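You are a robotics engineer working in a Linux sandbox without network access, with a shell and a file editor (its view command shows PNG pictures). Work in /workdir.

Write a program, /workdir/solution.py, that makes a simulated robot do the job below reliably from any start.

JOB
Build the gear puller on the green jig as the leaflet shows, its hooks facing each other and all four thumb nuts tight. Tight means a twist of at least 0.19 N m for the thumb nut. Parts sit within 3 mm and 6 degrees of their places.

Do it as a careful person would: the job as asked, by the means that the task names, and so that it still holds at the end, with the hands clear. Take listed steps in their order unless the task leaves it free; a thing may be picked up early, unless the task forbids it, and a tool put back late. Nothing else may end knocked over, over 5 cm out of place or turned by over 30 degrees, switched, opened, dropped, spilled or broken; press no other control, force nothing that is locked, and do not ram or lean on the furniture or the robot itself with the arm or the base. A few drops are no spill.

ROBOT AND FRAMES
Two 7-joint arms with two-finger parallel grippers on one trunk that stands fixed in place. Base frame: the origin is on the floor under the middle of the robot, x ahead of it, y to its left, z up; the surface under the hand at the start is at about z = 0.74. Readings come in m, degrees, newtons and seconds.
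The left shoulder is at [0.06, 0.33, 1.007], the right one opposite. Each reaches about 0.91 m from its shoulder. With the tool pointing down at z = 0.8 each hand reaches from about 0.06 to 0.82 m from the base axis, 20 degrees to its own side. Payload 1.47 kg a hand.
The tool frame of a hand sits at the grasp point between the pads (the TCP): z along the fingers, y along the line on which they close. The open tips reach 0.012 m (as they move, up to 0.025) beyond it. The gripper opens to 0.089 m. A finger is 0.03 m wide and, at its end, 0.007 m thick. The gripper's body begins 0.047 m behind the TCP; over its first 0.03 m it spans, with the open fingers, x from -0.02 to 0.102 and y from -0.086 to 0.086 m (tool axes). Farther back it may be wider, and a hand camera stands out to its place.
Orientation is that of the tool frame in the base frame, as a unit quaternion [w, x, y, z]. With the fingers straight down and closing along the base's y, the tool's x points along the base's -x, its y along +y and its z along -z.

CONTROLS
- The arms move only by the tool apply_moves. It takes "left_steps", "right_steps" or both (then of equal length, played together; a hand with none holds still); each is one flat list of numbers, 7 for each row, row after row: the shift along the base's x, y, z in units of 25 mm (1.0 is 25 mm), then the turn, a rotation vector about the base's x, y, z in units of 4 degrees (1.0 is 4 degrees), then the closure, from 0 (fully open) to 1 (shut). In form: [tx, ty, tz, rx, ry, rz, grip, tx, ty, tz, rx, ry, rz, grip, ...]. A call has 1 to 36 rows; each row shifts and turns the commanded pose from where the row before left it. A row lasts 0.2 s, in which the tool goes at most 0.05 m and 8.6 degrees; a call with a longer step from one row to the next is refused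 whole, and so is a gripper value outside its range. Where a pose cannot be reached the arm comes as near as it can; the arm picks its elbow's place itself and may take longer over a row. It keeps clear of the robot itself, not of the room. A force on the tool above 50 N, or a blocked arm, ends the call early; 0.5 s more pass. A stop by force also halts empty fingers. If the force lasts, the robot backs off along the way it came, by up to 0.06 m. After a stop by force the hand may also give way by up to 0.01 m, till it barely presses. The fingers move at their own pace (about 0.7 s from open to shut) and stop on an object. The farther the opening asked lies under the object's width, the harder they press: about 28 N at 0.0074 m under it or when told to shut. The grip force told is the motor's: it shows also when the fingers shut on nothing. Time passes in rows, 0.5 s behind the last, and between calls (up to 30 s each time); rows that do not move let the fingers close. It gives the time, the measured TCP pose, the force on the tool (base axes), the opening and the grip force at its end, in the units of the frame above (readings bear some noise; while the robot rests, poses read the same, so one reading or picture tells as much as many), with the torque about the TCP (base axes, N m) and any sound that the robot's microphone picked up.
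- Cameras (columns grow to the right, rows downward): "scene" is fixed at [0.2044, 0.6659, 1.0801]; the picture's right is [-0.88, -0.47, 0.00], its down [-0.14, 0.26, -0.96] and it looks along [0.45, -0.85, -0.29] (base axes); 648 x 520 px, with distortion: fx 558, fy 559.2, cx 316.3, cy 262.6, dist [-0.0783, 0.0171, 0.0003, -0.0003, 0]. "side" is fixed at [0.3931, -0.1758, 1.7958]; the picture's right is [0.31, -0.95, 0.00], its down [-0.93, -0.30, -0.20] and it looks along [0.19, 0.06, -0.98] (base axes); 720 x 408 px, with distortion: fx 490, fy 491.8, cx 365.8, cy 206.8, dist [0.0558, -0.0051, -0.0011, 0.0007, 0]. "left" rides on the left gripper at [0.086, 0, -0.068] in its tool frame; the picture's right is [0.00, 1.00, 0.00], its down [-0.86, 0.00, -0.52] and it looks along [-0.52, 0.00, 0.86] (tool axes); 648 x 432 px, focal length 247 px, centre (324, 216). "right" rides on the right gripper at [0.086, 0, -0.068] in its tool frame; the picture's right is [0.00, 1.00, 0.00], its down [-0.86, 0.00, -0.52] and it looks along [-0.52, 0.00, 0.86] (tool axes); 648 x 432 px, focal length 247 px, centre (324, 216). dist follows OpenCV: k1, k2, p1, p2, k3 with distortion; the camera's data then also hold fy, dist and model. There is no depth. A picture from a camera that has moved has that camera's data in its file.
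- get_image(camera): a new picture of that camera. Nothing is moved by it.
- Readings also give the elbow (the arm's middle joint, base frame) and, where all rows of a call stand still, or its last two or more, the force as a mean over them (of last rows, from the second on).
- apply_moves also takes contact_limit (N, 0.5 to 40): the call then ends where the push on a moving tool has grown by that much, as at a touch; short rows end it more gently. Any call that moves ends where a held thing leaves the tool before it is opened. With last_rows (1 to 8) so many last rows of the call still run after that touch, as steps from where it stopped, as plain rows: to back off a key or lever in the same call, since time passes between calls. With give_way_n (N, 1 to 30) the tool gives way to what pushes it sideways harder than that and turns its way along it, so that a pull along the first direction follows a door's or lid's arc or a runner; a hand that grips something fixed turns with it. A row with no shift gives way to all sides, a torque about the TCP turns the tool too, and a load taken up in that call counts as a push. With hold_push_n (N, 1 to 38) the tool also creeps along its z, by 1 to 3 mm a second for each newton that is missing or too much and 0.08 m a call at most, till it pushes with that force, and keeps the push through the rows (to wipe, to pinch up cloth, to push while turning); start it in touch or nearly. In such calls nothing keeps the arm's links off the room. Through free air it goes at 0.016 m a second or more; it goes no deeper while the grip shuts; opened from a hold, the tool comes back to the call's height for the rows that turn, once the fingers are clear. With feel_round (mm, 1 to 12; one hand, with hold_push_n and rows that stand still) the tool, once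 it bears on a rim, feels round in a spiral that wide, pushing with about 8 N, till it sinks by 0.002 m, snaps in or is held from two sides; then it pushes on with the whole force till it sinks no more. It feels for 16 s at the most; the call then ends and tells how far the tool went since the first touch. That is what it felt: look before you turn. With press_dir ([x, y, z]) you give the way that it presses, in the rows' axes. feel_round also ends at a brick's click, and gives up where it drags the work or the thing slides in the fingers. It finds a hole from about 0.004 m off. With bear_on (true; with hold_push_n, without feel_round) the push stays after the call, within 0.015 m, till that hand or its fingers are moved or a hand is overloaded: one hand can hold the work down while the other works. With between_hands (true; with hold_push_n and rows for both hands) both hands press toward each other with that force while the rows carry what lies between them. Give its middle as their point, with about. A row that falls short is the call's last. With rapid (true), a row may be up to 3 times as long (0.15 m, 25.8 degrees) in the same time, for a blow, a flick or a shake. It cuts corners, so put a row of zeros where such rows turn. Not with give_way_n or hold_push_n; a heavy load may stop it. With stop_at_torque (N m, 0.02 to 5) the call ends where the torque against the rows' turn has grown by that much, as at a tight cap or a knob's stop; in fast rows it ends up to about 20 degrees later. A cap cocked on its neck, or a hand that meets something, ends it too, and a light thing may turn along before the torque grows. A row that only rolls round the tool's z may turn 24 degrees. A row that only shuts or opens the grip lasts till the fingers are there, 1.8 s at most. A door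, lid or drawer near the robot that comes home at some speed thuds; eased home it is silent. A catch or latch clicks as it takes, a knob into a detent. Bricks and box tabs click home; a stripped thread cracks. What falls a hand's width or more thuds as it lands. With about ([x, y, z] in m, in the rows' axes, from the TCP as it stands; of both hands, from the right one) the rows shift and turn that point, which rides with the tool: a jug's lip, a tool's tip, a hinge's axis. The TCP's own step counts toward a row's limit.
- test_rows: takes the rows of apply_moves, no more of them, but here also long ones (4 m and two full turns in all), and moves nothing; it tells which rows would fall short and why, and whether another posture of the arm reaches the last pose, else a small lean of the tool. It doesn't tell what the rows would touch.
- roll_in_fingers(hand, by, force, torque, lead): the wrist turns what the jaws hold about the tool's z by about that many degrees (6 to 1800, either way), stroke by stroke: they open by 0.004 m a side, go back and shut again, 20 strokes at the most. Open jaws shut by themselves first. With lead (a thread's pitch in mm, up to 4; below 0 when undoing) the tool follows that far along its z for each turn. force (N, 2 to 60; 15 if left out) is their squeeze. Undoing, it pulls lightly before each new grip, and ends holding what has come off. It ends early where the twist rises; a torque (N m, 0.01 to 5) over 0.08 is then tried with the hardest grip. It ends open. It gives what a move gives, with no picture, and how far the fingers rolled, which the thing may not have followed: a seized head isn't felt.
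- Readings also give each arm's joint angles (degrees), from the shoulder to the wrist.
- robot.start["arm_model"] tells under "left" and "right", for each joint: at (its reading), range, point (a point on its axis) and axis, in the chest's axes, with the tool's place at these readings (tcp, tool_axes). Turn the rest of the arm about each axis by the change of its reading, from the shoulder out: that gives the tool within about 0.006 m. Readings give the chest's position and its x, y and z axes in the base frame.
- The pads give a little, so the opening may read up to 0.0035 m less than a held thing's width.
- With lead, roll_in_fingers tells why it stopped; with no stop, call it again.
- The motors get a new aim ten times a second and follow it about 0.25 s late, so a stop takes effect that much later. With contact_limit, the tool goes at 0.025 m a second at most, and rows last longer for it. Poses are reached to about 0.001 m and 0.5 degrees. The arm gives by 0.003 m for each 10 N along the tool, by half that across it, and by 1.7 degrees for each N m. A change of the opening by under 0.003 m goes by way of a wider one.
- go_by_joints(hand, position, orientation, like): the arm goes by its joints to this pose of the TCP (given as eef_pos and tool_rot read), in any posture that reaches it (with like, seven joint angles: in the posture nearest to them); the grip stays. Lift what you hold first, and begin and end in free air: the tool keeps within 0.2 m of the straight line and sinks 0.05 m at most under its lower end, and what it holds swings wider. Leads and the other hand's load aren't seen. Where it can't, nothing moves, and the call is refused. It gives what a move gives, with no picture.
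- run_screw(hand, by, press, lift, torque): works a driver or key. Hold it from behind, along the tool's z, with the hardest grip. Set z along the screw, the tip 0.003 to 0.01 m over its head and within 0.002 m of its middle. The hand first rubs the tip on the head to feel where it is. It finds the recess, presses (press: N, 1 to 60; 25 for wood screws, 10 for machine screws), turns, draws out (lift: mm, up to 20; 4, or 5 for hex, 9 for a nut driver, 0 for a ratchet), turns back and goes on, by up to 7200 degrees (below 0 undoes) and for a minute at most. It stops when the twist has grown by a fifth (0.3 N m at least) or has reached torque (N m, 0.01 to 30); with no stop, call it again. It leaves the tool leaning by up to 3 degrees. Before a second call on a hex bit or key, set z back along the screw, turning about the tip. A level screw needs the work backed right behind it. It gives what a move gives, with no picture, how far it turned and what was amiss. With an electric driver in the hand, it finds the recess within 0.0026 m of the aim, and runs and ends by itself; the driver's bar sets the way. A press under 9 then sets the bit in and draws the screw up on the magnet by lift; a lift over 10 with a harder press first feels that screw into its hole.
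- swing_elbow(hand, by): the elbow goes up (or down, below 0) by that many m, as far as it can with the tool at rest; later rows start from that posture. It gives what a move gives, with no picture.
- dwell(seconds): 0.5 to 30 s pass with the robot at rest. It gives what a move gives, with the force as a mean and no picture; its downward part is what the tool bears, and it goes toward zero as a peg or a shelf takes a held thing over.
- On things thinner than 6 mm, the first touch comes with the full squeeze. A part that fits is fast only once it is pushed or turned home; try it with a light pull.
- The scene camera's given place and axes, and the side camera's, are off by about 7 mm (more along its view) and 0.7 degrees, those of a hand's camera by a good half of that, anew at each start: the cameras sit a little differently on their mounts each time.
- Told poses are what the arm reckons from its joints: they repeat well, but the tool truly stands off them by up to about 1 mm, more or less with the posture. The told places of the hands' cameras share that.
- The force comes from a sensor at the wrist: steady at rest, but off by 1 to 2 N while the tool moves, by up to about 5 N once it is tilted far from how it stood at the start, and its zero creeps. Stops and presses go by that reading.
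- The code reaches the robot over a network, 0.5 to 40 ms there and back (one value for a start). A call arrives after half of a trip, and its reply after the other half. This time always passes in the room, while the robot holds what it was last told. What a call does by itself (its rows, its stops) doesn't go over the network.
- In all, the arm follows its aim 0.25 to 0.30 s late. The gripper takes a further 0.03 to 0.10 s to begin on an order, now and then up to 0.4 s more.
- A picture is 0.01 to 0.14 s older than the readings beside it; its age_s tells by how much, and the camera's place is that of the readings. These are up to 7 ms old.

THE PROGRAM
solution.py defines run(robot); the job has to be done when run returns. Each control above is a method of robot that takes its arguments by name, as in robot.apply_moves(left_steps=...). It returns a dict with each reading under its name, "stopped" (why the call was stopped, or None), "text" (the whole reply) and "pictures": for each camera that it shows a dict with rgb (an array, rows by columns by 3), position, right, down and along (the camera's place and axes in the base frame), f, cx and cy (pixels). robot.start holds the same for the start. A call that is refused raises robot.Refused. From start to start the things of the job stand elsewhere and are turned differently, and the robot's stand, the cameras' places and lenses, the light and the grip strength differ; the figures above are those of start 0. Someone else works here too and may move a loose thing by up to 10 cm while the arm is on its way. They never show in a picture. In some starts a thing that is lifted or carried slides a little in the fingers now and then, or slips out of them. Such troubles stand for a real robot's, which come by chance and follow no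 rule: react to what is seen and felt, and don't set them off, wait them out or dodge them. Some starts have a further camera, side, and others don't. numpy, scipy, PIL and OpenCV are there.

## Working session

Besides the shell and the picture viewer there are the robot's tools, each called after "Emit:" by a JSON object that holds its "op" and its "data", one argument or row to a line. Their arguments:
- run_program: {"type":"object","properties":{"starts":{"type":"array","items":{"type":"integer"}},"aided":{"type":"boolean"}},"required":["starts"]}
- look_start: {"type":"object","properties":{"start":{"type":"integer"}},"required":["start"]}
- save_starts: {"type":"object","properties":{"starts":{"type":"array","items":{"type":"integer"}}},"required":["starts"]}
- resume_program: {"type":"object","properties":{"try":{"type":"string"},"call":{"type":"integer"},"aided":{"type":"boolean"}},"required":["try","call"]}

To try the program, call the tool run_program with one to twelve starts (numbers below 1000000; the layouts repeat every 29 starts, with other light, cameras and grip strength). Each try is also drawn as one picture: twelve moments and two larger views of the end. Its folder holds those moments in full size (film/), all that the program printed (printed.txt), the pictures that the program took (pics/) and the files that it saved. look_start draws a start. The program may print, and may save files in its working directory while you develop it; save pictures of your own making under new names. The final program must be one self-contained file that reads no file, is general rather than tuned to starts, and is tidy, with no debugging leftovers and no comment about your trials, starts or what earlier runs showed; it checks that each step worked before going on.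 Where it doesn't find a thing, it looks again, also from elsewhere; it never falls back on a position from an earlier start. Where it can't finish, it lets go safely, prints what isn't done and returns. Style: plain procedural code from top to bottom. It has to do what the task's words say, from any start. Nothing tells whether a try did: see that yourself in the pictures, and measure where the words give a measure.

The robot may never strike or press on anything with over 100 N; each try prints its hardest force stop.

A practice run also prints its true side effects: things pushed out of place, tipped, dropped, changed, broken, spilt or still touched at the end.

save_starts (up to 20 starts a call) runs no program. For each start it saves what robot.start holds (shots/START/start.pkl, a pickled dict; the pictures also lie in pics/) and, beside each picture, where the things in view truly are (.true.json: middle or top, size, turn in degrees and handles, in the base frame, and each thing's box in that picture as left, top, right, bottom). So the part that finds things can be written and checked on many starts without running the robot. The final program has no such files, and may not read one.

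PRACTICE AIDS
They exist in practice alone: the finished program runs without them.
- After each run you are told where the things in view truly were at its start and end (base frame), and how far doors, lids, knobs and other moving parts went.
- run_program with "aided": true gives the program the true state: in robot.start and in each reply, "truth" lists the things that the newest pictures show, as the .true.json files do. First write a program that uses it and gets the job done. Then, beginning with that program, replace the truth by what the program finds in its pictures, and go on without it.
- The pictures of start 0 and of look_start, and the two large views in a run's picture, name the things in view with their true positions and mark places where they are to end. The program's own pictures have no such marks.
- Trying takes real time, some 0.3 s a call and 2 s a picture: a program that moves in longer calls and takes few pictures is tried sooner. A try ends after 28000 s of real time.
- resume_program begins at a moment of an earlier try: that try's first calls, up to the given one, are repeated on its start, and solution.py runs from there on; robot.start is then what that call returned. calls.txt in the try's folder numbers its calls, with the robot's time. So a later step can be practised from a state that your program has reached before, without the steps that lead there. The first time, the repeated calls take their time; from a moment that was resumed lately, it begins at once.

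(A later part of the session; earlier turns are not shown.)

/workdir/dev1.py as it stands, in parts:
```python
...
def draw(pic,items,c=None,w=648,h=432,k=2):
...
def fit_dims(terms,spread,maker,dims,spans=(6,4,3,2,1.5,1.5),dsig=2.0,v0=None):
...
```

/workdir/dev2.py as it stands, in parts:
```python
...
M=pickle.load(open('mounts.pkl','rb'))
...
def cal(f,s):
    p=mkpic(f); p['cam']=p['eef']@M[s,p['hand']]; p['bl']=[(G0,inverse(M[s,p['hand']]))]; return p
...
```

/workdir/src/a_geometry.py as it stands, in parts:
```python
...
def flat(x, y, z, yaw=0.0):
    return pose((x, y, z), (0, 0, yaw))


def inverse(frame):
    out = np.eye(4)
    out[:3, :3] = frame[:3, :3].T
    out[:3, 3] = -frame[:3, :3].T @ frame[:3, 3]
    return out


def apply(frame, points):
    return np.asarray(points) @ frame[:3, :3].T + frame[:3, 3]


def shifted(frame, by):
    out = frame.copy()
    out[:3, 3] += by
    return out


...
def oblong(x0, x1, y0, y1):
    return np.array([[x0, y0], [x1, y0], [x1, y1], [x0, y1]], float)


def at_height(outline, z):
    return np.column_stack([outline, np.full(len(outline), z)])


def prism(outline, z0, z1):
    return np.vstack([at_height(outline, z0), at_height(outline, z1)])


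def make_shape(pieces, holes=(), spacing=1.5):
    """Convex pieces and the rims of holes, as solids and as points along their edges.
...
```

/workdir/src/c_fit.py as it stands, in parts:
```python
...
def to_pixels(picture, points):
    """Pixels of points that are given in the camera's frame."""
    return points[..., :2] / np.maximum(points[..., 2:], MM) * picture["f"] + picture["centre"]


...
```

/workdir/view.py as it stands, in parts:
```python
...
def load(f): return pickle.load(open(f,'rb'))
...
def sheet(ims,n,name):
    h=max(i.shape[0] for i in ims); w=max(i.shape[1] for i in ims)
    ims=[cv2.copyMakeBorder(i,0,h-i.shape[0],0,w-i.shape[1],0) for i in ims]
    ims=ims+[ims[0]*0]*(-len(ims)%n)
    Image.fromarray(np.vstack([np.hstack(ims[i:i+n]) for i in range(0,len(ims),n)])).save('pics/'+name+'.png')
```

```bash
cd /workdir; cat dev1.py dev2.py view.py geo.py; cat solution.py | tail -80
```

```text
import glob, pickle
exec(open('src/a_geometry.py').read()); exec(open('src/c_fit.py').read())
from view import load, sheet
np.set_printoptions(precision=2,suppress=True,linewidth=170)
MOUNT=pose((0.0862,0,-0.0676)); MOUNT[:3,:3]=np.array([[0,1,0],[-.85587,0,-.5172],[-.5172,0,.85587]]).T
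def tip_z(op): return 0.012+np.sqrt(.055**2-(op/2-.009)**2)-.042
def mkpic(f,off=0.5):
    p=load(f); cam=np.eye(4); U,_,V=np.linalg.svd(np.column_stack([p['right'],p['down'],p['along']])); cam[:3,:3]=U@V; cam[:3,3]=p['position']
    eef=np.eye(4); eef[:3,:3]=p['R']; eef[:3,3]=p['tcp']
    return dict(rgb=p['rgb'],smooth=cv2.GaussianBlur(p['rgb'].astype(np.float32),(0,0),0.6),f=p['f'],centre=np.array([p['cx'],p['cy']])-off,tool=cam@inverse(MOUNT),eef=eef,opening=p['opening'],truth=p['truth'],hand=p['hand'])
def gripper(op):
    h=op/2/MM; t=tip_z(op)/MM; P=[]
    for s in (1,-1):
        P.append(prism(oblong(-16,16,s*(h-1),s*(h+9)),t-25,t+1))
        P.append(np.vstack([at_height(oblong(-16,16,s*(h-1),s*(h+14)),t-18),at_height(oblong(-20,20,s*(h-1),s*(h+35)),t-55),at_height(oblong(-20,20,s*8,s*60),-75)]))
    P.append(prism(oblong(-38,38,-60,60),-140,-58))
    return make_shape(P,spacing=20)
def draw(pic,items,c=None,w=648,h=432,k=2):
    u,v=(324,216) if c is None else c
    M=np.array([[k,0,-(u-w/2)*k],[0,k,-(v-h/2)*k]])
    im=cv2.warpAffine(pic['rgb'],M,(int(w*k),int(h*k)),flags=cv2.INTER_CUBIC)
    for shape,frame,bl in items:
        sh=visible_edges(pic,shape,frame,bl)
        for q in to_pixels(pic,apply(frame,shape['points'][sh]))*k+M[:,2]:
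            cv2.circle(im,(int(q[0]*16),int(q[1]*16)),16,(255,0,255),-1,cv2.LINE_AA,4)
    return im
def jig_shape(X0=-82.5,X1=82.5,W=80,pa=(62.5,31),pb=(14.5,53.5),af=14,rx=-48,rw=17,rl=6,rh=4,T=12,py=11,pr=2.5,ph=12):
    P=[prism(oblong(X0,X1,-W,W),-T,0)]; H=[]
    for s in (1,-1):
        P.append(prism(oblong(rx-rl,rx+rl,s*pb[1]-rw,s*pb[1]+rw),0,rh))
        for d in (-py,py): P.append(prism(arc(pr,rx,s*pb[1]+d,12),rh,ph))
        for x,y in (pa,pb): H.append((arc(af/2/np.cos(np.pi/6),x,s*y,6,30),0,1))
    return make_shape(P,H,2.0)
def ba(pics,shape,J0,src='tool',spans=(12,8,5,3,2,1.5)):
    mount=lambda v: MOUNT@pose(v[:3],v[3:6])
    jig=lambda v: J0@flat(v[6],v[7],v[9],v[8])
    G=gripper(0.0889)
    terms=[(p,shape,lambda v,p=p: inverse(p[src]@mount(v))@jig(v),[(G,inverse(MOUNT))]) for p in pics]
    v,found,err=fit(terms,[.02]*3+[2]*3+[.05,.05,3,.00001],spans)
    return v,found,mount(v),jig(v),terms
from scipy.spatial import cKDTree
def fit_dims(terms,spread,maker,dims,spans=(6,4,3,2,1.5,1.5),dsig=2.0,v0=None):
    "terms: (pic, frame_of, blockers); dims dict of free dims"
    spread=np.array(spread,float); keys=list(dims); d=np.array([dims[k] for k in keys],float); n=len(spread)
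    v=np.zeros(n) if v0 is None else v0.copy()
    for span in spans:
        sh=maker(**dict(zip(keys,d))); disp=[]
        for i in range(len(keys)):
            e=d.copy(); e[i]+=0.004; s2=maker(**dict(zip(keys,e)))
            dist,j=cKDTree(s2['points']).query(sh['points']); D=s2['points'][j]-sh['points']; D[dist>2e-5]=0; disp.append(D/0.004*dsig/100)
        S,O,St,W,Ow=[],[],[],[],[]
        for k,(pic,fo,bl) in enumerate(terms):
            fr=fo(v); shown=visible_edges(pic,sh,fr,bl)
            if not len(shown): continue
            px,ac,wh,st,w=find_edges(pic,sh,fr,shown,span); P=sh['points'][shown]
            cols=[]
            for nn in np.diag(spread)*0.01:
                f2=fo(v+nn); cols.append(px if np.array_equal(f2,fr) else to_pixels(pic,apply(f2,P)))
            cols+=[to_pixels(pic,apply(fr,P+D[shown])) for D in disp]
            S.append((((np.array(cols)-px)*ac).sum(2).T*100).astype(np.float32)); O.append(wh); St.append(st); W.append(w); Ow.append(np.full(len(w),k))
        S,O,St,W,Ow=map(np.concatenate,(S,O,St,W,Ow)); ch=np.zeros(S.shape[1]); rows=np.arange(len(S))
        for width in np.geomspace(span*.6,max(.5,span*.25),5):
            su=St*np.exp(-.5*((O-(S@ch)[:,None])/width)**2); b=su.argmax(1); tr=su[rows,b]*W
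            N=S.T@(S*tr[:,None])+2*np.eye(len(ch)); ch=np.linalg.solve(N,S.T@(O[rows,b]*tr)-2*np.r_[v/spread,0*d])
        v=v+ch[:n]*spread; d=d+ch[n:]*dsig
    found=np.bincount(Ow,tr,len(terms))/np.maximum(np.bincount(Ow,W,len(terms)),1e-6)
    return v,dict(zip(keys,d.round(2).tolist())),found
def jig_shape(L=82.5,W=80,ax=62.5,ay=31,bx=14.5,by=54,af=14,rx=-48,ry=56,rw=17,rl=6,rh=4,T=12,py=11,pr=2.5,ph=12,pt=2.0):
    P=[prism(oblong(-L,L,-W,W),-T,0)]; H=[]
    for s in (1,-1):
        P.append(prism(oblong(rx-rl,rx+rl,s*ry-rw,s*ry+rw),0,rh))
        for d in (-py,py): P.append(np.vstack([at_height(arc(pr,rx,s*ry+d,12),rh),at_height(arc(pt,rx,s*ry+d,12),ph)]))
        for x,y in ((ax,ay),(bx,by)): H.append((arc(af/2/np.cos(np.pi/6),x,s*y,6,30),0,1))
    return make_shape(P,H,2.0)
G0=gripper(0.0889); BL=[(G0,inverse(MOUNT))]
JIGS={0:(.575,-.164),1:(.571,-.005),3:(.62,-.065),9:(.571,-.07),13:(.57,-.165),14:(.622,.035),16:(.573,.083),25:(.672,-.065)}
def jig2(L=85,W=83,ax=64,af=14.6,rx=-49.6,ry=57.5,rw=17.7,rl=6,rh=4,T=12,py=11,ph=14):
    return jig_shape(L,W,ax,32,ax-49.49,56,af,rx,ry,rw,rl,rh,T,py,3.0,ph,2.0)
def coarse_jig(pics):
    x0,x1,y0,y1=.4,.8,-.3,.25
    X,Y=np.meshgrid(np.arange(x0,x1,.002),np.arange(y0,y1,.002),indexing='ij'); G=0
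    for p in pics:
        uv=to_pixels(p,apply(inverse(p['tool']@MOUNT),np.stack([X,Y,X*0+.752],-1))).astype(np.float32)
        im=cv2.remap(p['smooth'],uv,None,1); G=G+((im[...,1]>1.3*im[...,0]+3)&(im[...,1]>1.05*im[...,2]))
    B=cv2.blur((G>1).astype(np.float32),(83,85)); k=np.unravel_index(B.argmax(),B.shape); return X[k],Y[k]
JIG=jig_shape(86,84,64.5,32,15,56,15.2,-50,58,18,6,4,12,12.3,3,14,2)
exec(open('dev1.py').read())
M=pickle.load(open('mounts.pkl','rb'))
def bp(u,v,ax,val,m=M[0,'right']):
    r=m[:3,:3]@[(u-323.5)/247.1,(v-215.5)/247.1,1]; o=m[:3,3]; return (o+r*(val*MM-o[ax])/r[ax])/MM
def stack(s,h,how):
    pics=[mkpic('runs/005_start%d/sv_%s%d.pkl'%(s,h,i)) for i in range(6)]
    p=dict(pics[0]); A=np.array([q['smooth'] for q in pics]); p['smooth']=how(A); p['rgb']=p['smooth'].astype(np.uint8); return p
def lines(segs,spacing=1.0):
    P,A=[],[]
    for a,b,n in segs:
        for s in (1,-1):
            a2,b2=np.array(a)*[1,s,1],np.array(b)*[1,s,1]
            for t in (np.arange(n)+.5)/n: P.append(a2+t*(b2-a2)); A.append(unit(b2-a2))
    n=len(P); return dict(points=np.array(P)*MM,along=np.array(A),first=np.tile([1.,0,0],(n,1)),second=np.tile([-1.,0,0],(n,1)),weight=np.ones(n),solids=[])
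def fl(ax=15,az=9.5,y1=51.3,x2=15,y2=52.2,pz=9.6,py=44.45,px=-15,kx=8,k1=-35.2,k2=-47.2):
    return lines([((ax,46.2,az),(ax,50.3,az),6),((ax,y1,az-1.5),(ax,y1,-6),16),((x2,y2,-9),(x2,y2,-27),20),((12,py,pz),(-11,py,pz),20),((px,py,6),(px,py,-22),30),((kx,66,k1),(kx,78,k2),30)])
def cal(f,s):
    p=mkpic(f); p['cam']=p['eef']@M[s,p['hand']]; p['bl']=[(G0,inverse(M[s,p['hand']]))]; return p
def rectp(p,F,x0,x1,y0,y1,res=0.12,g=0.7,grid=True):
    X,Y=np.meshgrid(np.arange(x0,x1,res),np.arange(y1,y0,-res))
    uv=to_pixels(p,apply(inverse(p['cam'])@F,np.stack([X,Y,0*X],-1)*MM)).astype(np.float32)
    im=cv2.remap(p['rgb'],uv,None,cv2.INTER_CUBIC); im=(255*(im/255.)**g).astype(np.uint8)
    if grid:
        for x in range(int(np.ceil(x0/10)*10),x1,10): im[::5,int((x-x0)/res)]=(0,0,255); cv2.putText(im,str(x),(int((x-x0)/res),12),0,.45,(0,0,255))
        for y in range(int(np.ceil((y0+1)/10)*10),y1+1,10): im[int((y1-y)/res),::5]=(0,0,255); cv2.putText(im,str(y),(0,int((y1-y)/res)),0,.45,(0,0,255))
    return im
import pickle, cv2, numpy as np
from PIL import Image
from geo import *
def load(f): return pickle.load(open(f,'rb'))
def crop(p,c,w,h,k,im=None):
    u,v=proj(p,c) if len(c)==3 else c
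    M=np.array([[k,0,-(u-w/2)*k],[0,k,-(v-h/2)*k]])
    return cv2.warpAffine(p['rgb'] if im is None else im,M,(int(w*k),int(h*k)),flags=cv2.INTER_CUBIC)
def sheet(ims,n,name):
    h=max(i.shape[0] for i in ims); w=max(i.shape[1] for i in ims)
    ims=[cv2.copyMakeBorder(i,0,h-i.shape[0],0,w-i.shape[1],0) for i in ims]
    ims=ims+[ims[0]*0]*(-len(ims)%n)
    Image.fromarray(np.vstack([np.hstack(ims[i:i+n]) for i in range(0,len(ims),n)])).save('pics/'+name+'.png')
import numpy as np, cv2, pickle
def ray(p,u,v):
    fy=p.get('fy',p['f'])
    x,y=(u-p['cx'])/p['f'],(v-p['cy'])/fy
    if 'dist' in p:
        K=np.array([[p['f'],0,p['cx']],[0,fy,p['cy']],[0,0,1]])
        x,y=cv2.undistortPoints(np.array([[[u,v]]],float),K,np.array(p['dist'],float))[0,0]
    return x*np.array(p['right'])+y*np.array(p['down'])+np.array(p['along'])
def onz(p,u,v,z):
    r=ray(p,u,v); o=np.array(p['position']); return o+r*(z-o[2])/r[2]
def proj(p,P):
    d=np.asarray(P,float)-np.array(p['position'])
    z=d@np.array(p['along']); x=d@np.array(p['right'])/z; y=d@np.array(p['down'])/z
    if 'dist' in p:
        k1,k2,p1,p2,k3=p['dist']; r2=x*x+y*y; k=1+k1*r2+k2*r2*r2+k3*r2**3
        x,y=x*k+2*p1*x*y+p2*(r2+2*x*x), y*k+p1*(r2+2*y*y)+2*p2*x*y
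    return np.stack([np.where(z>0,x*p['f']+p['cx'],-9),y*p.get('fy',p['f'])+p['cy']],-1)
def rect(p,z,x0,x1,y0,y1,res):
    xs=np.arange(x1,x0,-res); ys=np.arange(y1,y0,-res)
    X,Y=np.meshgrid(xs,ys,indexing='ij')
    uv=proj(p,np.stack([X,Y,np.full_like(X,z)],-1)).astype(np.float32)
    return cv2.remap(p['rgb'],uv[...,0],uv[...,1],cv2.INTER_CUBIC)
def rot_of(q): return Rot.from_quat([q[1],q[2],q[3],q[0]]).as_matrix()
def quat_of(R): return [float(x) for x in np.roll(Rot.from_matrix(R).as_quat(),1)]
def unit(v): return v/np.linalg.norm(v)
def tool(cam=0,tilt=0):
    # cam: azimuth of the camera side; tilt>0: fingers lean toward the camera side
    return Rot.from_euler('ZY',[cam,-tilt],degrees=True).as_matrix()@np.diag([1.,-1,-1])
def natural(h,p,R):
    z=R[:,2]; d=np.array(p)-SH[h]
    u=unit(d-(d@z)*z); n=np.cross(u,z)
    w=d-0.247*z-0.076*u; L=np.linalg.norm(w); a,b=0.2977,0.3512
    if L>a+b: return None
    e=unit(w); up=np.cross(e,n)
    A=np.arccos((a*a+L*L-b*b)/(2*a*L)); B=np.arccos((b*b+L*L-a*a)/(2*b*L))
    A2=A+np.arctan2(0.0525,0.293); ua=np.cos(A2)*e+np.sin(A2)*up
    B2=-B-np.arctan2(0.0775,0.3425); fa=np.cos(B2)*e+np.sin(B2)*up
    ang=lambda x,y,ax: np.arctan2(np.cross(x,y)@ax,x@y)
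    j4=ang(ua,fa,n)%(2*np.pi); j6=ang(fa,z,n)
    F=np.column_stack([np.cross(n,ua),n,ua])
    j1,j2,j3=Rot.from_matrix(F).as_euler('ZYZ')
    if abs(j3)>np.pi/2: j1,j2,j3=j1-np.sign(j1)*np.pi,-j2,j3-np.sign(j3)*np.pi
    j7=ang(u,R[:,0],z)
    s=1 if h=='right' else -1
    return np.degrees([s*j1,j2,s*j3,j4,0,j6,s*j7])
def pose(h):
    r=S['r']; return np.array(r[h+'_eef_pos']), rot_of(r[h+'_tool_rot'])
def rep(h,tag,p,R,r):
    S['r']=r; p1,R1=pose(h)
    print(h,tag,np.round(p,4),'err',np.round((p1-p)*1000,1),np.round(Rot.from_matrix(R1@R.T).as_rotvec(degrees=True),2),r['stopped'],r['clock'],r[h+'_joint angles'],'F',r[h+'_force'],r[h+'_opening'])
def go(robot,h,p,R,g=0,step=0.03,still=0,**kw):
    p0,R0=pose(h)
    d=np.array(p)-p0; w=Rot.from_matrix(R@R0.T).as_rotvec(degrees=True)
    n=int(max(1,np.ceil(np.linalg.norm(d)/step),np.ceil(np.linalg.norm(w)/8)))
    rows=[list(d/n/0.025)+list(w/n/4)+[g]]*n+[[0]*6+[g]]*still
    while rows:
        r=robot.apply_moves(**{h+'_steps':[float(x) for row in rows[:36] for x in row]},**kw); rows=rows[36:]
    rep(h,'go',np.array(p),R,r)
    return r
def gj(robot,h,p,R):
    q=natural(h,p,R)
    r=robot.go_by_joints(hand=h,position=[float(x) for x in p],orientation=quat_of(R),like=[float(x) for x in q])
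    print('like',q.round(1)); rep(h,'gj',np.array(p),R,r)
    return r
def snap(robot,h,name):
    r=robot.get_image(camera=h)
    p=dict(r['pictures'][h]); p['tcp'],p['R']=pose(h); p['opening']=S['r'][h+'_opening']; p['truth']=r.get('truth'); p['hand']=h
    pickle.dump(p,open(name+'.pkl','wb'))
    return r
import cv2
def proj(p,P):
    d=np.asarray(P,float)-np.array(p['position'])
    z=d@np.array(p['along']); x=d@np.array(p['right'])/z; y=d@np.array(p['down'])/z
    return np.stack([np.where(z>0,x*p['f']+p['cx'],-9),y*p['f']+p['cy']],-1)
def run(robot):
    S['r']=robot.start
    park={'left':[0.36,0.52,1.05],'right':[0.36,-0.52,1.05]}
    def dopark(h): gj(robot,h,park[h],tool(30 if h=='left' else -30,0))
    dopark('left'); dopark('right')
    xs=np.arange(0.4,0.8,0.003); ys=np.arange(-0.3,0.25,0.003)
    X,Y=np.meshgrid(xs,ys,indexing='ij'); G=np.zeros(X.shape)
    for h,sg in (('right',-1),('left',1)):
        i=0
        for x,y in ((0.42,0.33),(0.58,0.33),(0.74,0.33),(0.74,0.11),(0.58,0.11),(0.42,0.11)):
            R=tool(0,22); p=np.array([x,sg*y,1.0])-R@[0.086,0,-0.068]
            if i==0: gj(robot,h,p,R)
            else: go(robot,h,p,R,step=0.045)
            pic=snap(robot,h,'sv_%s%d'%(h,i))['pictures'][h]; i+=1
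            uv=proj(pic,np.stack([X,Y,X*0+0.752],-1)).astype(np.float32)
            im=cv2.remap(pic['rgb'],uv[...,0],uv[...,1],cv2.INTER_LINEAR).astype(float)
            G+=(im[...,1]>1.35*im[...,0]+5)&(im[...,1]>1.1*im[...,2])
        dopark(h)
    B=cv2.blur((G>0).astype(np.float32),(55,55)); k=np.unravel_index(B.argmax(),B.shape); J=np.array([X[k],Y[k],0.85]); print('jig',J)
    for h in ('right','left'):
        d=(J-SH[h])[:2]; L=np.linalg.norm(d); p=J.copy(); p[:2]=SH[h][:2]+d*min(1,0.70/L)
        az=np.degrees(np.arctan2(d[1],d[0]))
        gj(robot,h,p+[0,0,0.06],tool(az-135,0))
        for i,c in enumerate((-135,-45,45,135)):
            go(robot,h,p,tool(az+c,0)); snap(robot,h,'jg_%s%d'%(h,i))
        go(robot,h,p-[0,0,0.02],tool(az+90,20)); snap(robot,h,'jg_%s4'%h)
        go(robot,h,p+[0,0,0.08],tool(az,0))
        dopark(h)
```

View /workdir/start0/pics/000_scene.png

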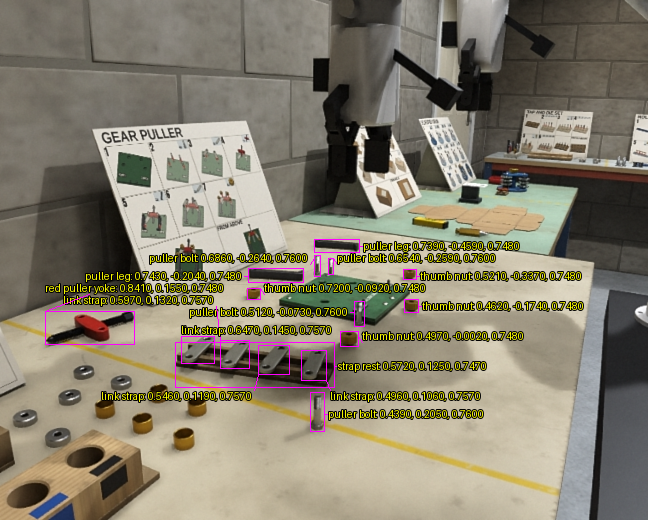

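```bash
cd /workdir; cat show_truth.py; ls runs/004_start0 runs/005_start0 shots/0 shots/0/pics; python3 -c "
import pickle,json
p=pickle.load(open('runs/005_start0/sv_left1.pkl','rb'))
print(json.dumps(p['truth'])[:1500])
"; ls pics
```

```text
import pickle, json, glob, sys
for s in range(29):
    d=pickle.load(open(f'shots/{s}/start.pkl','rb'))
    things={}
    for f in glob.glob(f'shots/{s}/pics/*.true.json'):
        for t in json.load(open(f))['things']:
            things[(t['name'],tuple(t['centre']))]=t
    print('==',s, list(d['pictures']), d['left_eef_pos'], d['right_eef_pos'], d['chest position'], d['pictures']['scene']['position'])
    for n in sorted(set(k[0] for k in things)):
        ts=[t for k,t in things.items() if k[0]==n]
        print('  ',n, set(tuple(t['size']) for t in ts), ' '.join('(%.3f %.3f %.3f y%d t%d)'%(*t['centre'],t['yaw'],t['tilt']) for t in ts))
runs/004_start0:
bolt0.pkl
bolt1.pkl
bolt2.pkl
bolt3.pkl
bolt4.pkl
calls.txt
film
film.png
fing0.pkl
fing100.pkl
fing20.pkl
fing40.pkl
fing60.pkl
fing70.pkl
fing80.pkl
fing90.pkl
jig0.pkl
jig1.pkl
jig10.pkl
jig11.pkl
jig2.pkl
jig4.pkl
jig5.pkl
jig6.pkl
jig7.pkl
jig8.pkl
jig9.pkl
leg0.pkl
leg1.pkl
leg2.pkl
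leg3.pkl
leg4.pkl
nut0.pkl
nut1.pkl
nut2.pkl
nut3.pkl
nut4.pkl
pics
printed.txt
solution.py
strap0.pkl
strap1.pkl
strap2.pkl
strap3.pkl
strap4.pkl
yoke0.pkl
yoke1.pkl
yoke2.pkl

runs/005_start0:
calls.txt
film
film.png
jg_left0.pkl
jg_left1.pkl
jg_left2.pkl
jg_left3.pkl
jg_left4.pkl
jg_right0.pkl
jg_right1.pkl
jg_right2.pkl
jg_right3.pkl
jg_right4.pkl
pics
printed.txt
solution.py
sv_left0.pkl
sv_left1.pkl
sv_left2.pkl
sv_left3.pkl
sv_left4.pkl
sv_left5.pkl
sv_right0.pkl
sv_right1.pkl
sv_right2.pkl
sv_right3.pkl
sv_right4.pkl
sv_right5.pkl

shots/0:
pics
start.pkl

shots/0/pics:
000_left.json
000_left.png
000_left.true.json
000_right.json
000_right.png
000_right.true.json
000_scene.json
000_scene.png
000_scene.true.json
000_side.json
000_side.png
000_side.true.json
[{"name": "puller bolt", "centre": [0.686, -0.264, 0.76], "size": [0.015, 0.013, 0.039], "yaw": -2.0, "tilt": 0, "foot_top_z": [0.74, 0.779]}, {"name": "puller bolt", "centre": [0.654, -0.259, 0.76], "size": [0.015, 0.013, 0.039], "yaw": 82.0, "tilt": 0, "foot_top_z": [0.74, 0.779]}, {"name": "puller bolt", "centre": [0.439, 0.205, 0.76], "size": [0.015, 0.013, 0.039], "yaw": 164.0, "tilt": 0, "foot_top_z": [0.74, 0.779]}, {"name": "puller bolt", "centre": [0.512, -0.073, 0.76], "size": [0.015, 0.013, 0.039], "yaw": 61.0, "tilt": 0, "foot_top_z": [0.74, 0.779]}, {"name": "link strap", "centre": [0.496, 0.106, 0.757], "size": [0.075, 0.02, 0.004], "yaw": -74.0, "tilt": 0, "foot_top_z": [0.755, 0.759]}, {"name": "link strap", "centre": [0.546, 0.119, 0.757], "size": [0.075, 0.02, 0.004], "yaw": -78.0, "tilt": 0, "foot_top_z": [0.755, 0.759]}, {"name": "link strap", "centre": [0.597, 0.132, 0.757], "size": [0.075, 0.02, 0.004], "yaw": -73.0, "tilt": 0, "foot_top_z": [0.755, 0.759]}, {"name": "link strap", "centre":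 [0.647, 0.145, 0.757], "size": [0.075, 0.02, 0.004], "yaw": -76.0, "tilt": 0, "foot_top_z": [0.755, 0.759]}, {"name": "red puller yoke", "centre": [0.841, 0.155, 0.748], "size": [0.084, 0.134, 0.016], "yaw": 165.0, "tilt": 0, "foot_top_z": [0.74, 0.756]}, {"name": "puller leg", "centre": [0.743, -0.204, 0.748], "size": [0.029, 0.106, 0.016], "yaw": 108.0, "tilt": 180, "foot_top_z": [0.74, 0.756]}, {"name": "puller leg", "centre": [0.739, -0.459, 0.748], "size": [0.029
l004.png
l006.png
l011.png
l013.png
l016.png
l018.png
m.png
m0.png
m1.png
```

```bash
cd /workdir; cat > /tmp/v.py <<'E'
exec(open('dev2.py').read())
ims=[load('runs/004_start0/%s.pkl'%n)['rgb'] for n in ['nut0','nut3','bolt1','leg0','leg3','strap0','strap3','yoke0','yoke2']]
sheet(ims,3,'m')
for n in ['nut0','nut1','nut2','nut3','nut4','bolt0','leg0','strap0','yoke0','yoke1','yoke2']:
    p=load('runs/004_start0/%s.pkl'%n); print(n,p['hand'],p['tcp'],p['R'][:,2].round(2),p['opening'])
print(M.keys())
E
python3 /tmp/v.py 2>&1 || PYTHONPATH=. python3 /tmp/v.py; python3 show_truth.py | head -30
```

```text
nut0 right [ 0.52 -0.34  0.78] [-0.01 -0.   -1.  ] 0.0889
nut1 right [ 0.52 -0.34  0.78] [ 0.    0.01 -1.  ] 0.0889
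nut2 right [ 0.52 -0.34  0.78] [-0. -0. -1.] 0.0889
nut3 right [ 0.52 -0.34  0.79] [ 0.    0.42 -0.91] 0.0889
nut4 right [ 0.52 -0.34  0.79] [ 0.43 -0.01 -0.9 ] 0.0889
bolt0 right [ 0.65 -0.26  0.8 ] [-0.  0. -1.] 0.0889
leg0 right [ 0.74 -0.46  0.8 ] [ 0.  0. -1.] 0.0889
strap0 left [0.57 0.12 0.81] [ 0.   -0.01 -1.  ] 0.0889
yoke0 left [0.83 0.16 0.8 ] [ 0.49 -0.09 -0.87] 0.0889
yoke1 left [0.83 0.16 0.8 ] [ 0.44 -0.37 -0.82] 0.0889
yoke2 left [0.83 0.16 0.8 ] [ 0.54  0.19 -0.82] 0.0889
dict_keys([(0, 'left'), (0, 'right'), (1, 'left'), (1, 'right'), (3, 'left'), (3, 'right'), (9, 'left'), (9, 'right'), (13, 'left'), (13, 'right'), (14, 'left'), (14, 'right'), (16, 'left'), (16, 'right'), (25, 'left'), (25, 'right')])
== 0 ['scene', 'right', 'left', 'side'] [0.4564, 0.0737, 1.0015] [0.4004, -0.2319, 1.074] [-0.0002, -0.0002, 1.0071] [0.2044 0.6659 1.0801]
   link strap {(0.075, 0.02, 0.004)} (0.496 0.106 0.757 y-74 t0) (0.546 0.119 0.757 y-78 t0) (0.597 0.132 0.757 y-73 t0) (0.647 0.145 0.757 y-76 t0)
   puller bolt {(0.015, 0.013, 0.039)} (0.686 -0.264 0.760 y-2 t0) (0.654 -0.259 0.760 y82 t0) (0.439 0.205 0.760 y164 t0) (0.512 -0.073 0.760 y61 t0)
   puller leg {(0.029, 0.106, 0.016)} (0.743 -0.204 0.748 y108 t180) (0.739 -0.459 0.748 y-75 t0)
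   red puller yoke {(0.084, 0.134, 0.016)} (0.841 0.155 0.748 y165 t0)
   strap rest {(0.2, 0.05, 0.015)} (0.572 0.125 0.747 y14 t0)
   thumb nut {(0.024, 0.024, 0.015)} (0.497 -0.002 0.748 y-75 t0) (0.462 -0.174 0.748 y27 t0) (0.720 -0.092 0.748 y-136 t0) (0.521 -0.337 0.748 y65 t0)
== 1 ['scene', 'right', 'left', 'side'] [0.4499, 0.22, 1.0085] [0.3772, -0.5742, 1.0732] [-0.0001, 0.0, 1.007] [0.411  0.7635 1.2603]
   brass ferrule {(0.02, 0.02, 0.014)} (0.568 0.395 0.747 y-90 t0)
   link strap {(0.075, 0.02, 0.004)} (0.626 0.264 0.757 y-100 t0) (0.677 0.253 0.757 y-104 t0) (0.727 0.243 0.757 y-99 t0) (0.778 0.232 0.757 y-102 t0)
   puller bolt {(0.015, 0.013, 0.039)} (0.866 0.289 0.760 y-180 t0) (0.655 0.083 0.760 y-73 t0) (0.363 0.181 0.760 y160 t0) (0.630 0.156 0.760 y-29 t0)
   puller leg {(0.029, 0.106, 0.016)} (0.625 -0.180 0.748 y91 t180) (0.745 -0.003 0.748 y173 t0)
   red puller yoke {(0.084, 0.134, 0.016)} (0.344 0.034 0.748 y6 t0)
   thumb nut {(0.024, 0.024, 0.015)} (0.710 -0.360 0.748 y-100 t0) (0.671 -0.116 0.748 y-8 t0) (0.713 -0.230 0.748 y100 t0) (0.785 -0.152 0.747 y11 t0)
== 2 ['scene', 'right', 'left', 'side'] [0.4125, 0.2094, 1.0201] [0.4386, -0.1484, 1.0598] [-0.0001, -0.0001, 1.007] [ 0.2937 -0.8306  1.2532]
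   link strap {(0.075, 0.02, 0.004)} (0.497 0.241 0.757 y-97 t0) (0.548 0.233 0.757 y-101 t0) (0.599 0.225 0.757 y-96 t0) (0.651 0.216 0.757 y-99 t0)
   puller bolt {(0.015, 0.013, 0.039)} (0.513 0.100 0.760 y-137 t0) (0.872 0.189 0.760 y107 t0) (0.420 0.069 0.760 y-172 t0) (0.482 0.063 0.760 y-160 t0)
   puller leg {(0.029, 0.106, 0.016)} (0.658 -0.227 0.748 y96 t180) (0.557 -0.292 0.748 y-11 t0)
   red puller yoke {(0.084, 0.134, 0.016)} (0.714 0.022 0.748 y-140 t0)
   strap rest {(0.2, 0.05, 0.015)} (0.574 0.229 0.747 y-9 t0)
   thumb nut {(0.024, 0.024, 0.015)} (0.461 -0.351 0.748 y-88 t0) (0.383 -0.056 0.748 y-82 t0) (0.798 -0.355 0.748 y-151 t0) (0.564 -0.193 0.748 y24 t0)
== 3 ['scene', 'right', 'left', 'side'] [0.3818, 0.0871, 1.0749] [0.3303, -0.6256, 1.0052] [-0.0, 0.0, 1.0071] [0.1154 0.6042 1.2646]
   link strap {(0.075, 0.02, 0.004)} (0.484 0.243 0.757 y-102 t0) (0.535 0.230 0.757 y-106 t0) (0.585 0.218 0.757 y-101 t0) (0.636 0.206 0.757 y-104 t0)
   plumb bob {(0.021, 0.086, 0.018)} (0.542 -0.657 0.749 y-86 t0)
   puller bolt {(0.015, 0.013, 0.039)} (0.588 -0.173 0.760 y165 t0) (0.698 -0.175 0.760 y171 t0) (0.711 0.256 0.760 y-51 t0) (0.887 0.228 0.760 y94 t0)
   puller leg {(0.029, 0.106, 0.016)} (0.707 -0.232 0.748 y75 t180) (0.665 -0.331 0.748 y-103 t0)
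   red puller yoke {(0.084, 0.134, 0.016)} (0.764 0.010 0.748 y-13 t0)
   thumb nut {(0.024, 0.024, 0.015)} (0.629 0.047 0.748 y-72 t0) (0.754 -0.313 0.748 y79 t0) (0.580 0.058 0.748 y96 t0) (0.740 -0.133 0.748 y-174 t0)
== 4 ['scene', 'right', 'left', 'side'] [0.3749, 0.1112, 1.0857] [0.4155, -0.2039, 1.0652] [0.0001, 0.0001, 1.0072] [ 0.1016 -0.8174  1.186 ]
   link strap {(0.075, 0.02, 0.004)} (0.529 0.198 0.757 y-66 t0) (0.578 0.217 0.757 y-70 t0) (0.626 0.236 0.757 y-65 t0) (0.674 0.255 0.757 y-68 t0)Traceback (most recent call last):
  File "/workdir/show_truth.py", line 11, in <module>
    print('  ',n, set(tuple(t['size']) for t in ts), ' '.join('(%.3f %.3f %.3f y%d t%d)'%(*t['centre'],t['yaw'],t['tilt']) for t in ts))
    ~~~~~^^^^^^^^^^^^^^^^^^^^^^^^^^^^^^^^^^^^^^^^^^^^^^^^^^^^^^^^^^^^^^^^^^^^^^^^^^^^^^^^^^^^^^^^^^^^^^^^^^^^^^^^^^^^^^^^^^^^^^^^^^^^^^^
BrokenPipeError: [Errno 32] Broken pipe
```

View /workdir/pics/m.png

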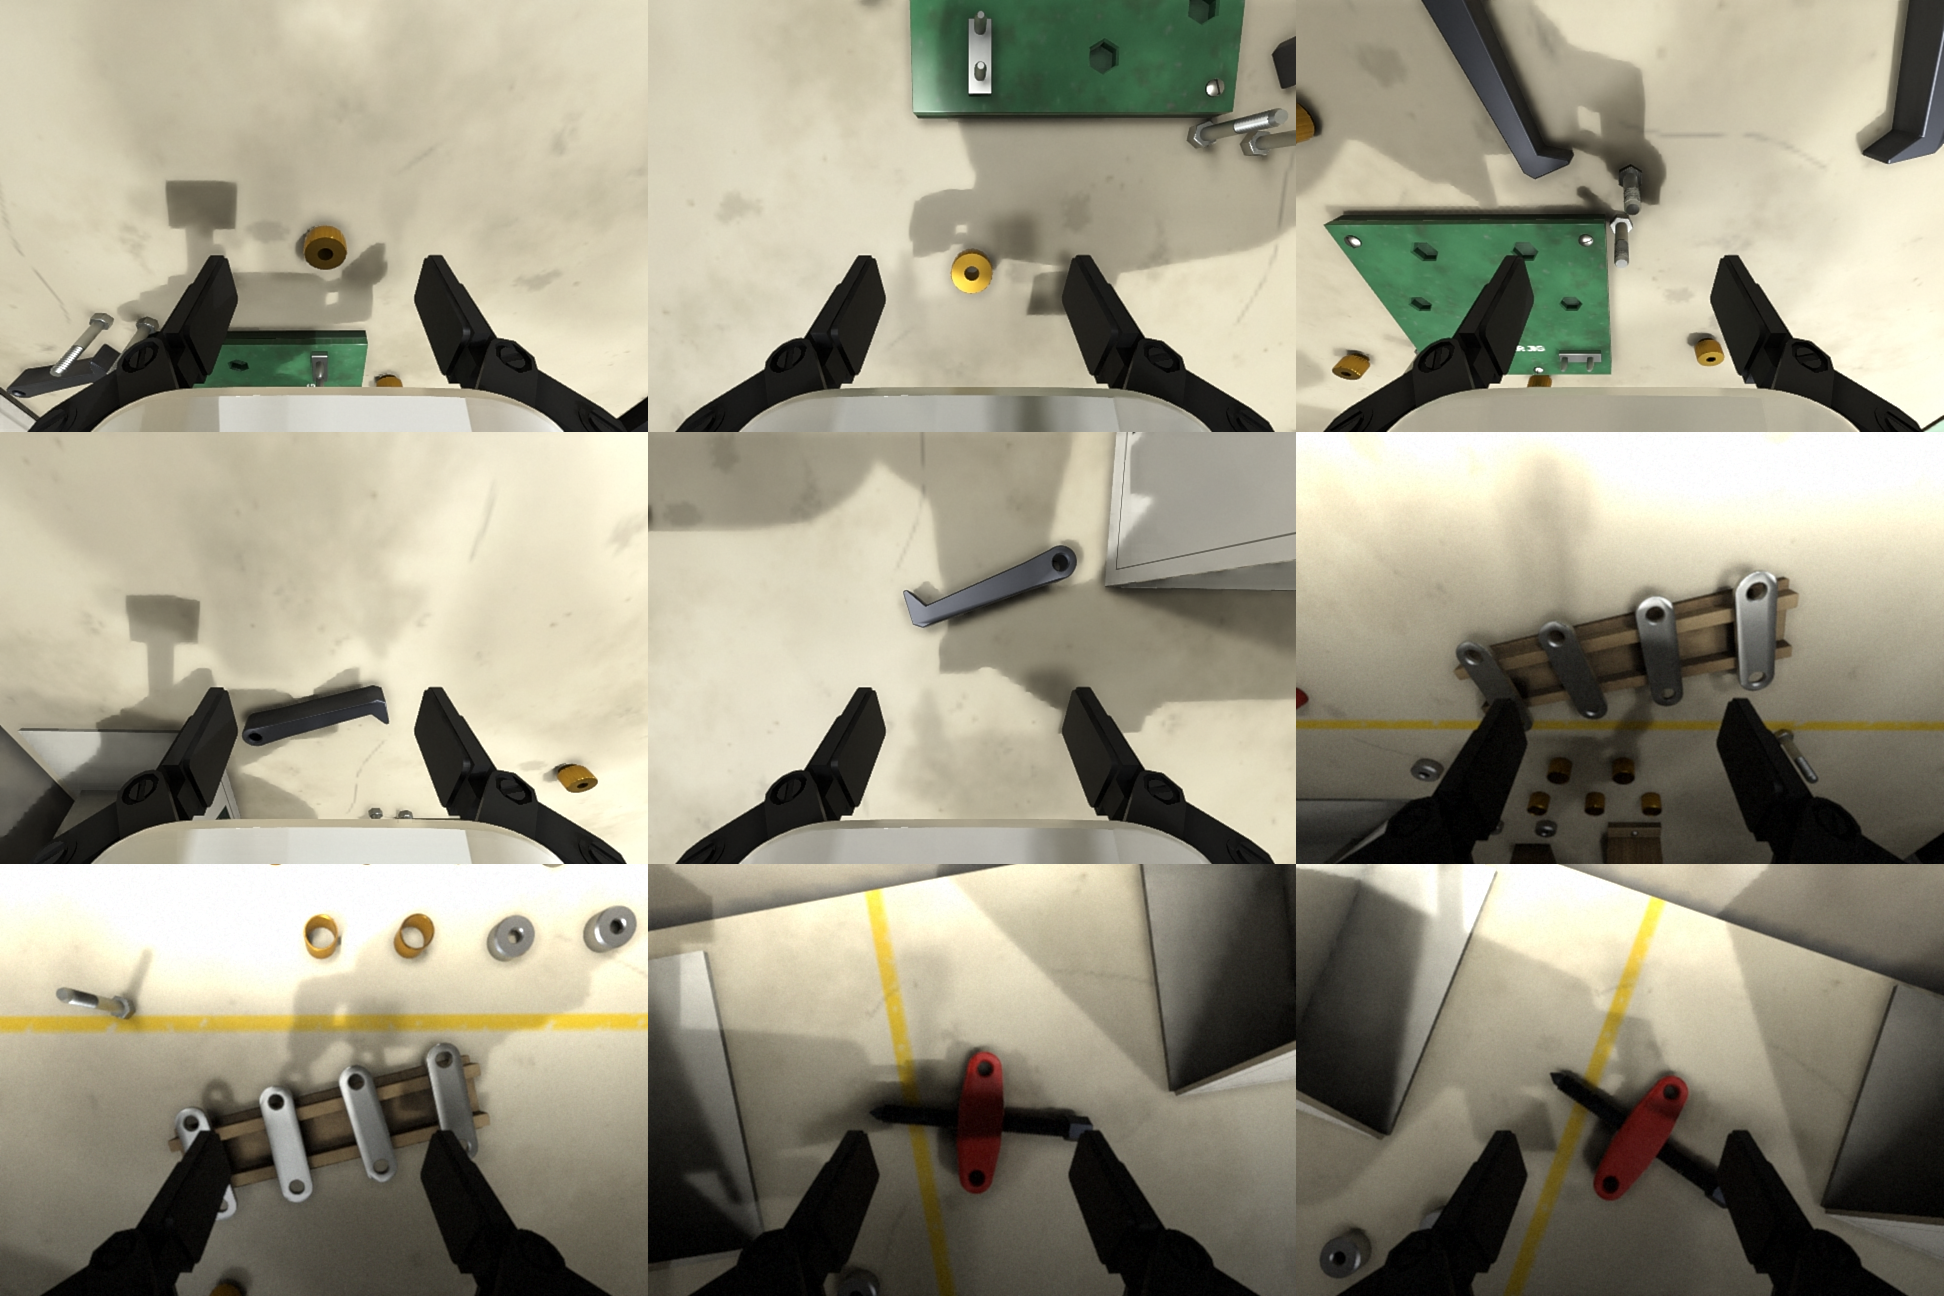

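```bash
cd /workdir; cat > dev3.py <<'E'
exec(open('dev2.py').read())
def rounded(r0,x0,r1,x1,n=13):
    return np.vstack([arc(r0,x0,0,n,-90,180),arc(r1,x1,0,n,90,180)])
def strap_shape(h=27.5,r=10,hr=4.6,T=4):
    return make_shape([prism(rounded(r,h,r,-h),0,T)],[(arc(hr,x,0,16),T,1) for x in (h,-h)])
def nut_shape(r=12,H=15,z0=2,rb=8,hr=4.2):
    return make_shape([prism(arc(r,0,0,32),z0,H),prism(arc(rb,0,0,24),0,z0)],[(arc(hr,0,0,16),H,1)])
def bolt_shape(af=13,hh=5.3,r=4,H=39,c=1,rt=3):
    return make_shape([prism(arc(af/2/np.cos(np.pi/6),0,0,6),0,hh),np.vstack([prism(arc(r,0,0,20),hh,H-c),at_height(arc(rt,0,0,20),H)])])
def leg_shape(r=9.5,hr=4.8,xs=-85,w1=5.5,w2=5.5,tx=-92,ty=18,t2x=-94,t2y=17.7,bx=-96,by=-2.5,cx=-91,cy=-5.8,T=16,s=1,ws=7.5,xw=-20):
    sh=np.vstack([arc(r,0,0,17,-100,200),[[xs,w1],[xs,-w2]]])
    hook=np.array([[xs,w1],[tx,ty],[t2x,t2y],[bx,by],[cx,cy],[xs,-w2]])
    return make_shape([prism(sh*[1,s],0,T),prism(hook*[1,s],0,T)],[(arc(hr,0,0,16),T,1)])
def along_x(outline,x,z): return np.column_stack([np.full(len(outline),x),outline+[0,z]])
def yoke_shape(r=10,hr=4.65,wm=13.5,ym=10,rs=5,x0=-67,x1=-59,x2=53,x3=67,q=6.2,T=16,h=32):
    body=np.vstack([arc(r,0,h,13,5,170),arc(r,0,-h,13,185,170),oblong(-wm,wm,-ym,ym)])
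    sp=np.vstack([along_x(arc(0.5,count=16),x0,8),along_x(arc(rs,count=16),x1,8),along_x(arc(rs,count=16),x2,8)])
    hd=prism(oblong(x2,x3,-q,q),8-q,8+q)
    return make_shape([prism(body,0,T),sp,hd],[(arc(hr,0,y,16),T,1) for y in (h,-h)])
def dims_of(files,F0,maker,dims,free=(.02,.02,10),spans=(8,6,4,3,2,1.5,1.5),k=5,w=130,h=110,s=0,show=None):
    pics=[cal(f,s) for f in files]
    def fo(v,i,p): return inverse(p['cam'])@shifted(F0@flat(v[0],v[1],0,v[2]),v[3+3*i:6+3*i])
    terms=[(p,lambda v,i=i,p=p: fo(v,i,p),p['bl']) for i,p in enumerate(pics)]
    v,d,found=fit_dims(terms,list(free)+[.0007,.0007,.0004]*len(pics),maker,dims,spans)
    print(d,found,v[:3]*[1000,1000,1]); print((v[3:]*1000).reshape(-1,3).round(1).tolist())
    sh=maker(**d)
    ims=[]
    for p,f,b in terms:
        c=to_pixels(p,apply(f(v),sh['corners'])); c=(c.max(0)+c.min(0))/2
        q=dict(p); q['rgb']=(255*(p['rgb']/255.)**.6).astype(np.uint8)
        ims.append(draw(q,[(sh,f(v),b)],c,w,h,k))
    return ims,d
E
cat > /tmp/v.py <<'E'
exec(open('dev3.py').read())
R='runs/004_start0/%s.pkl'
a,_=dims_of([R%('nut%d'%i) for i in range(5)],flat(.521,-.337,.74),nut_shape,dict(r=12,H=15,z0=2,rb=8,hr=4.2),w=76,h=76)
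b,_=dims_of([R%('bolt%d'%i) for i in range(5)],flat(.654,-.259,.74,82),bolt_shape,dict(af=13,hh=5.3,r=4,H=39,c=1,rt=3),w=76,h=76)
sheet(a+b,5,'m')
E
PYTHONPATH=. python3 /tmp/v.py
```

```text
Traceback (most recent call last):
  File "/tmp/v.py", line 1, in <module>
    exec(open('dev3.py').read())
    ~~~~^^^^^^^^^^^^^^^^^^^^^^^^
  File "<string>", line 1, in <module>
  File "<string>", line 1, in <module>
  File "<string>", line 2, in <module>
  File "<string>", line 1, in <module>
ModuleNotFoundError: No module named 'cv2'
```

View /workdir/pics/m.png

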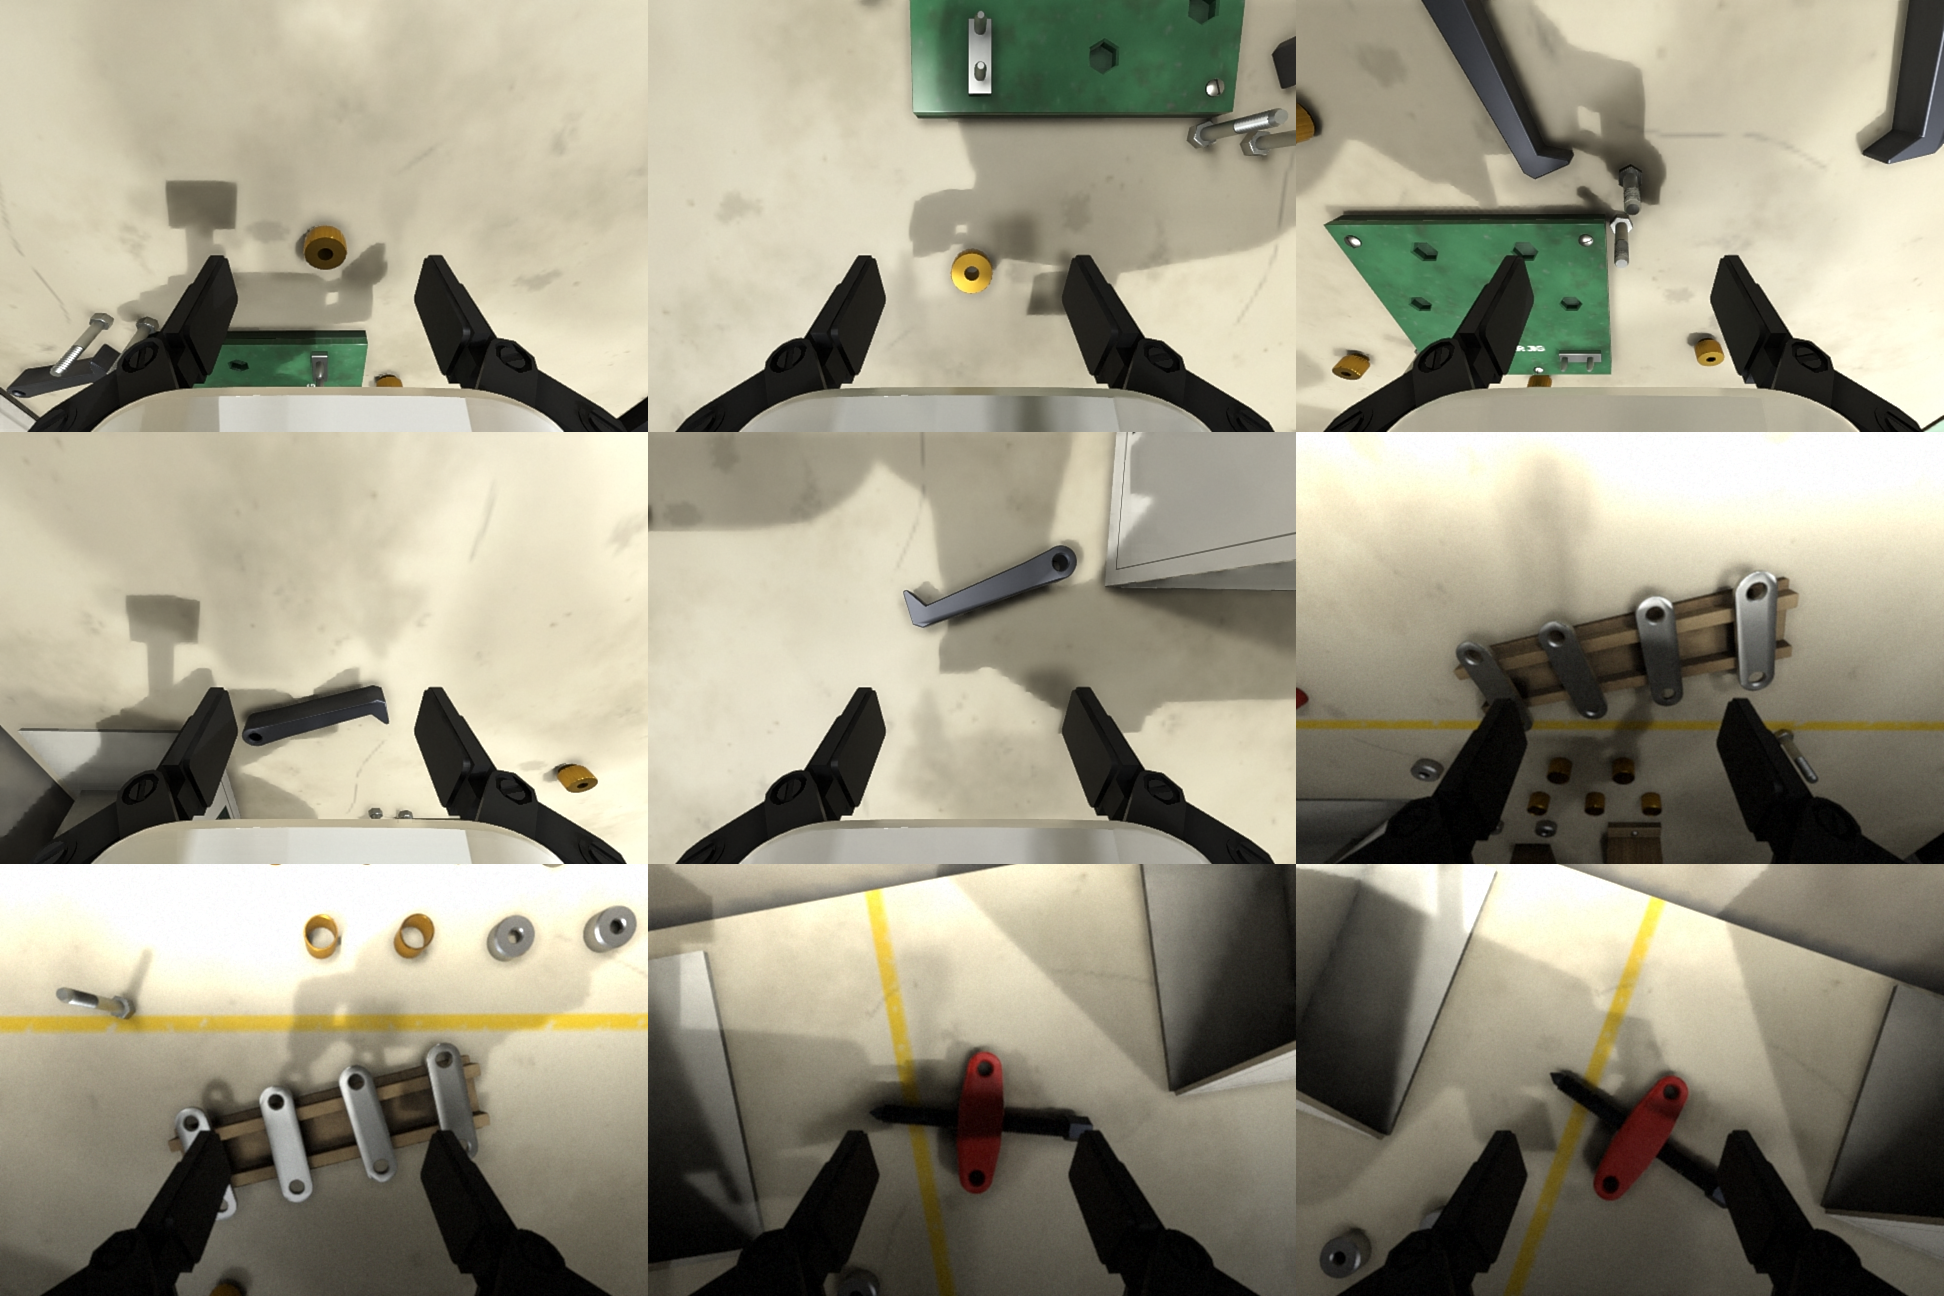

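```bash
cd /workdir; echo $PYTHONPATH; python3 /tmp/v.py && echo OK
```

```text
{'r': 11.46, 'H': 15.7, 'z0': 4.56, 'rb': 8.65, 'hr': 4.22} [0.78 0.68 0.71 0.77 0.59] [-0.55 -0.05 -0.9 ]
[[-0.1, 0.2, -0.0], [0.0, -0.1, -0.0], [0.0, 0.1, -0.0], [0.2, -0.2, 0.1], [-0.2, 0.1, 0.1]]
{'af': 12.39, 'hh': 5.95, 'r': 3.92, 'H': 39.94, 'c': 2.15, 'rt': 2.94} [0.6  0.75 0.61 0.74 0.65] [ 0.44 -0.04 -0.21]
[[-0.2, 0.6, 0.1], [0.3, -0.2, -0.1], [0.1, -0.1, -0.0], [-0.0, -0.2, -0.0], [-0.2, -0.1, 0.1]]
OK
```

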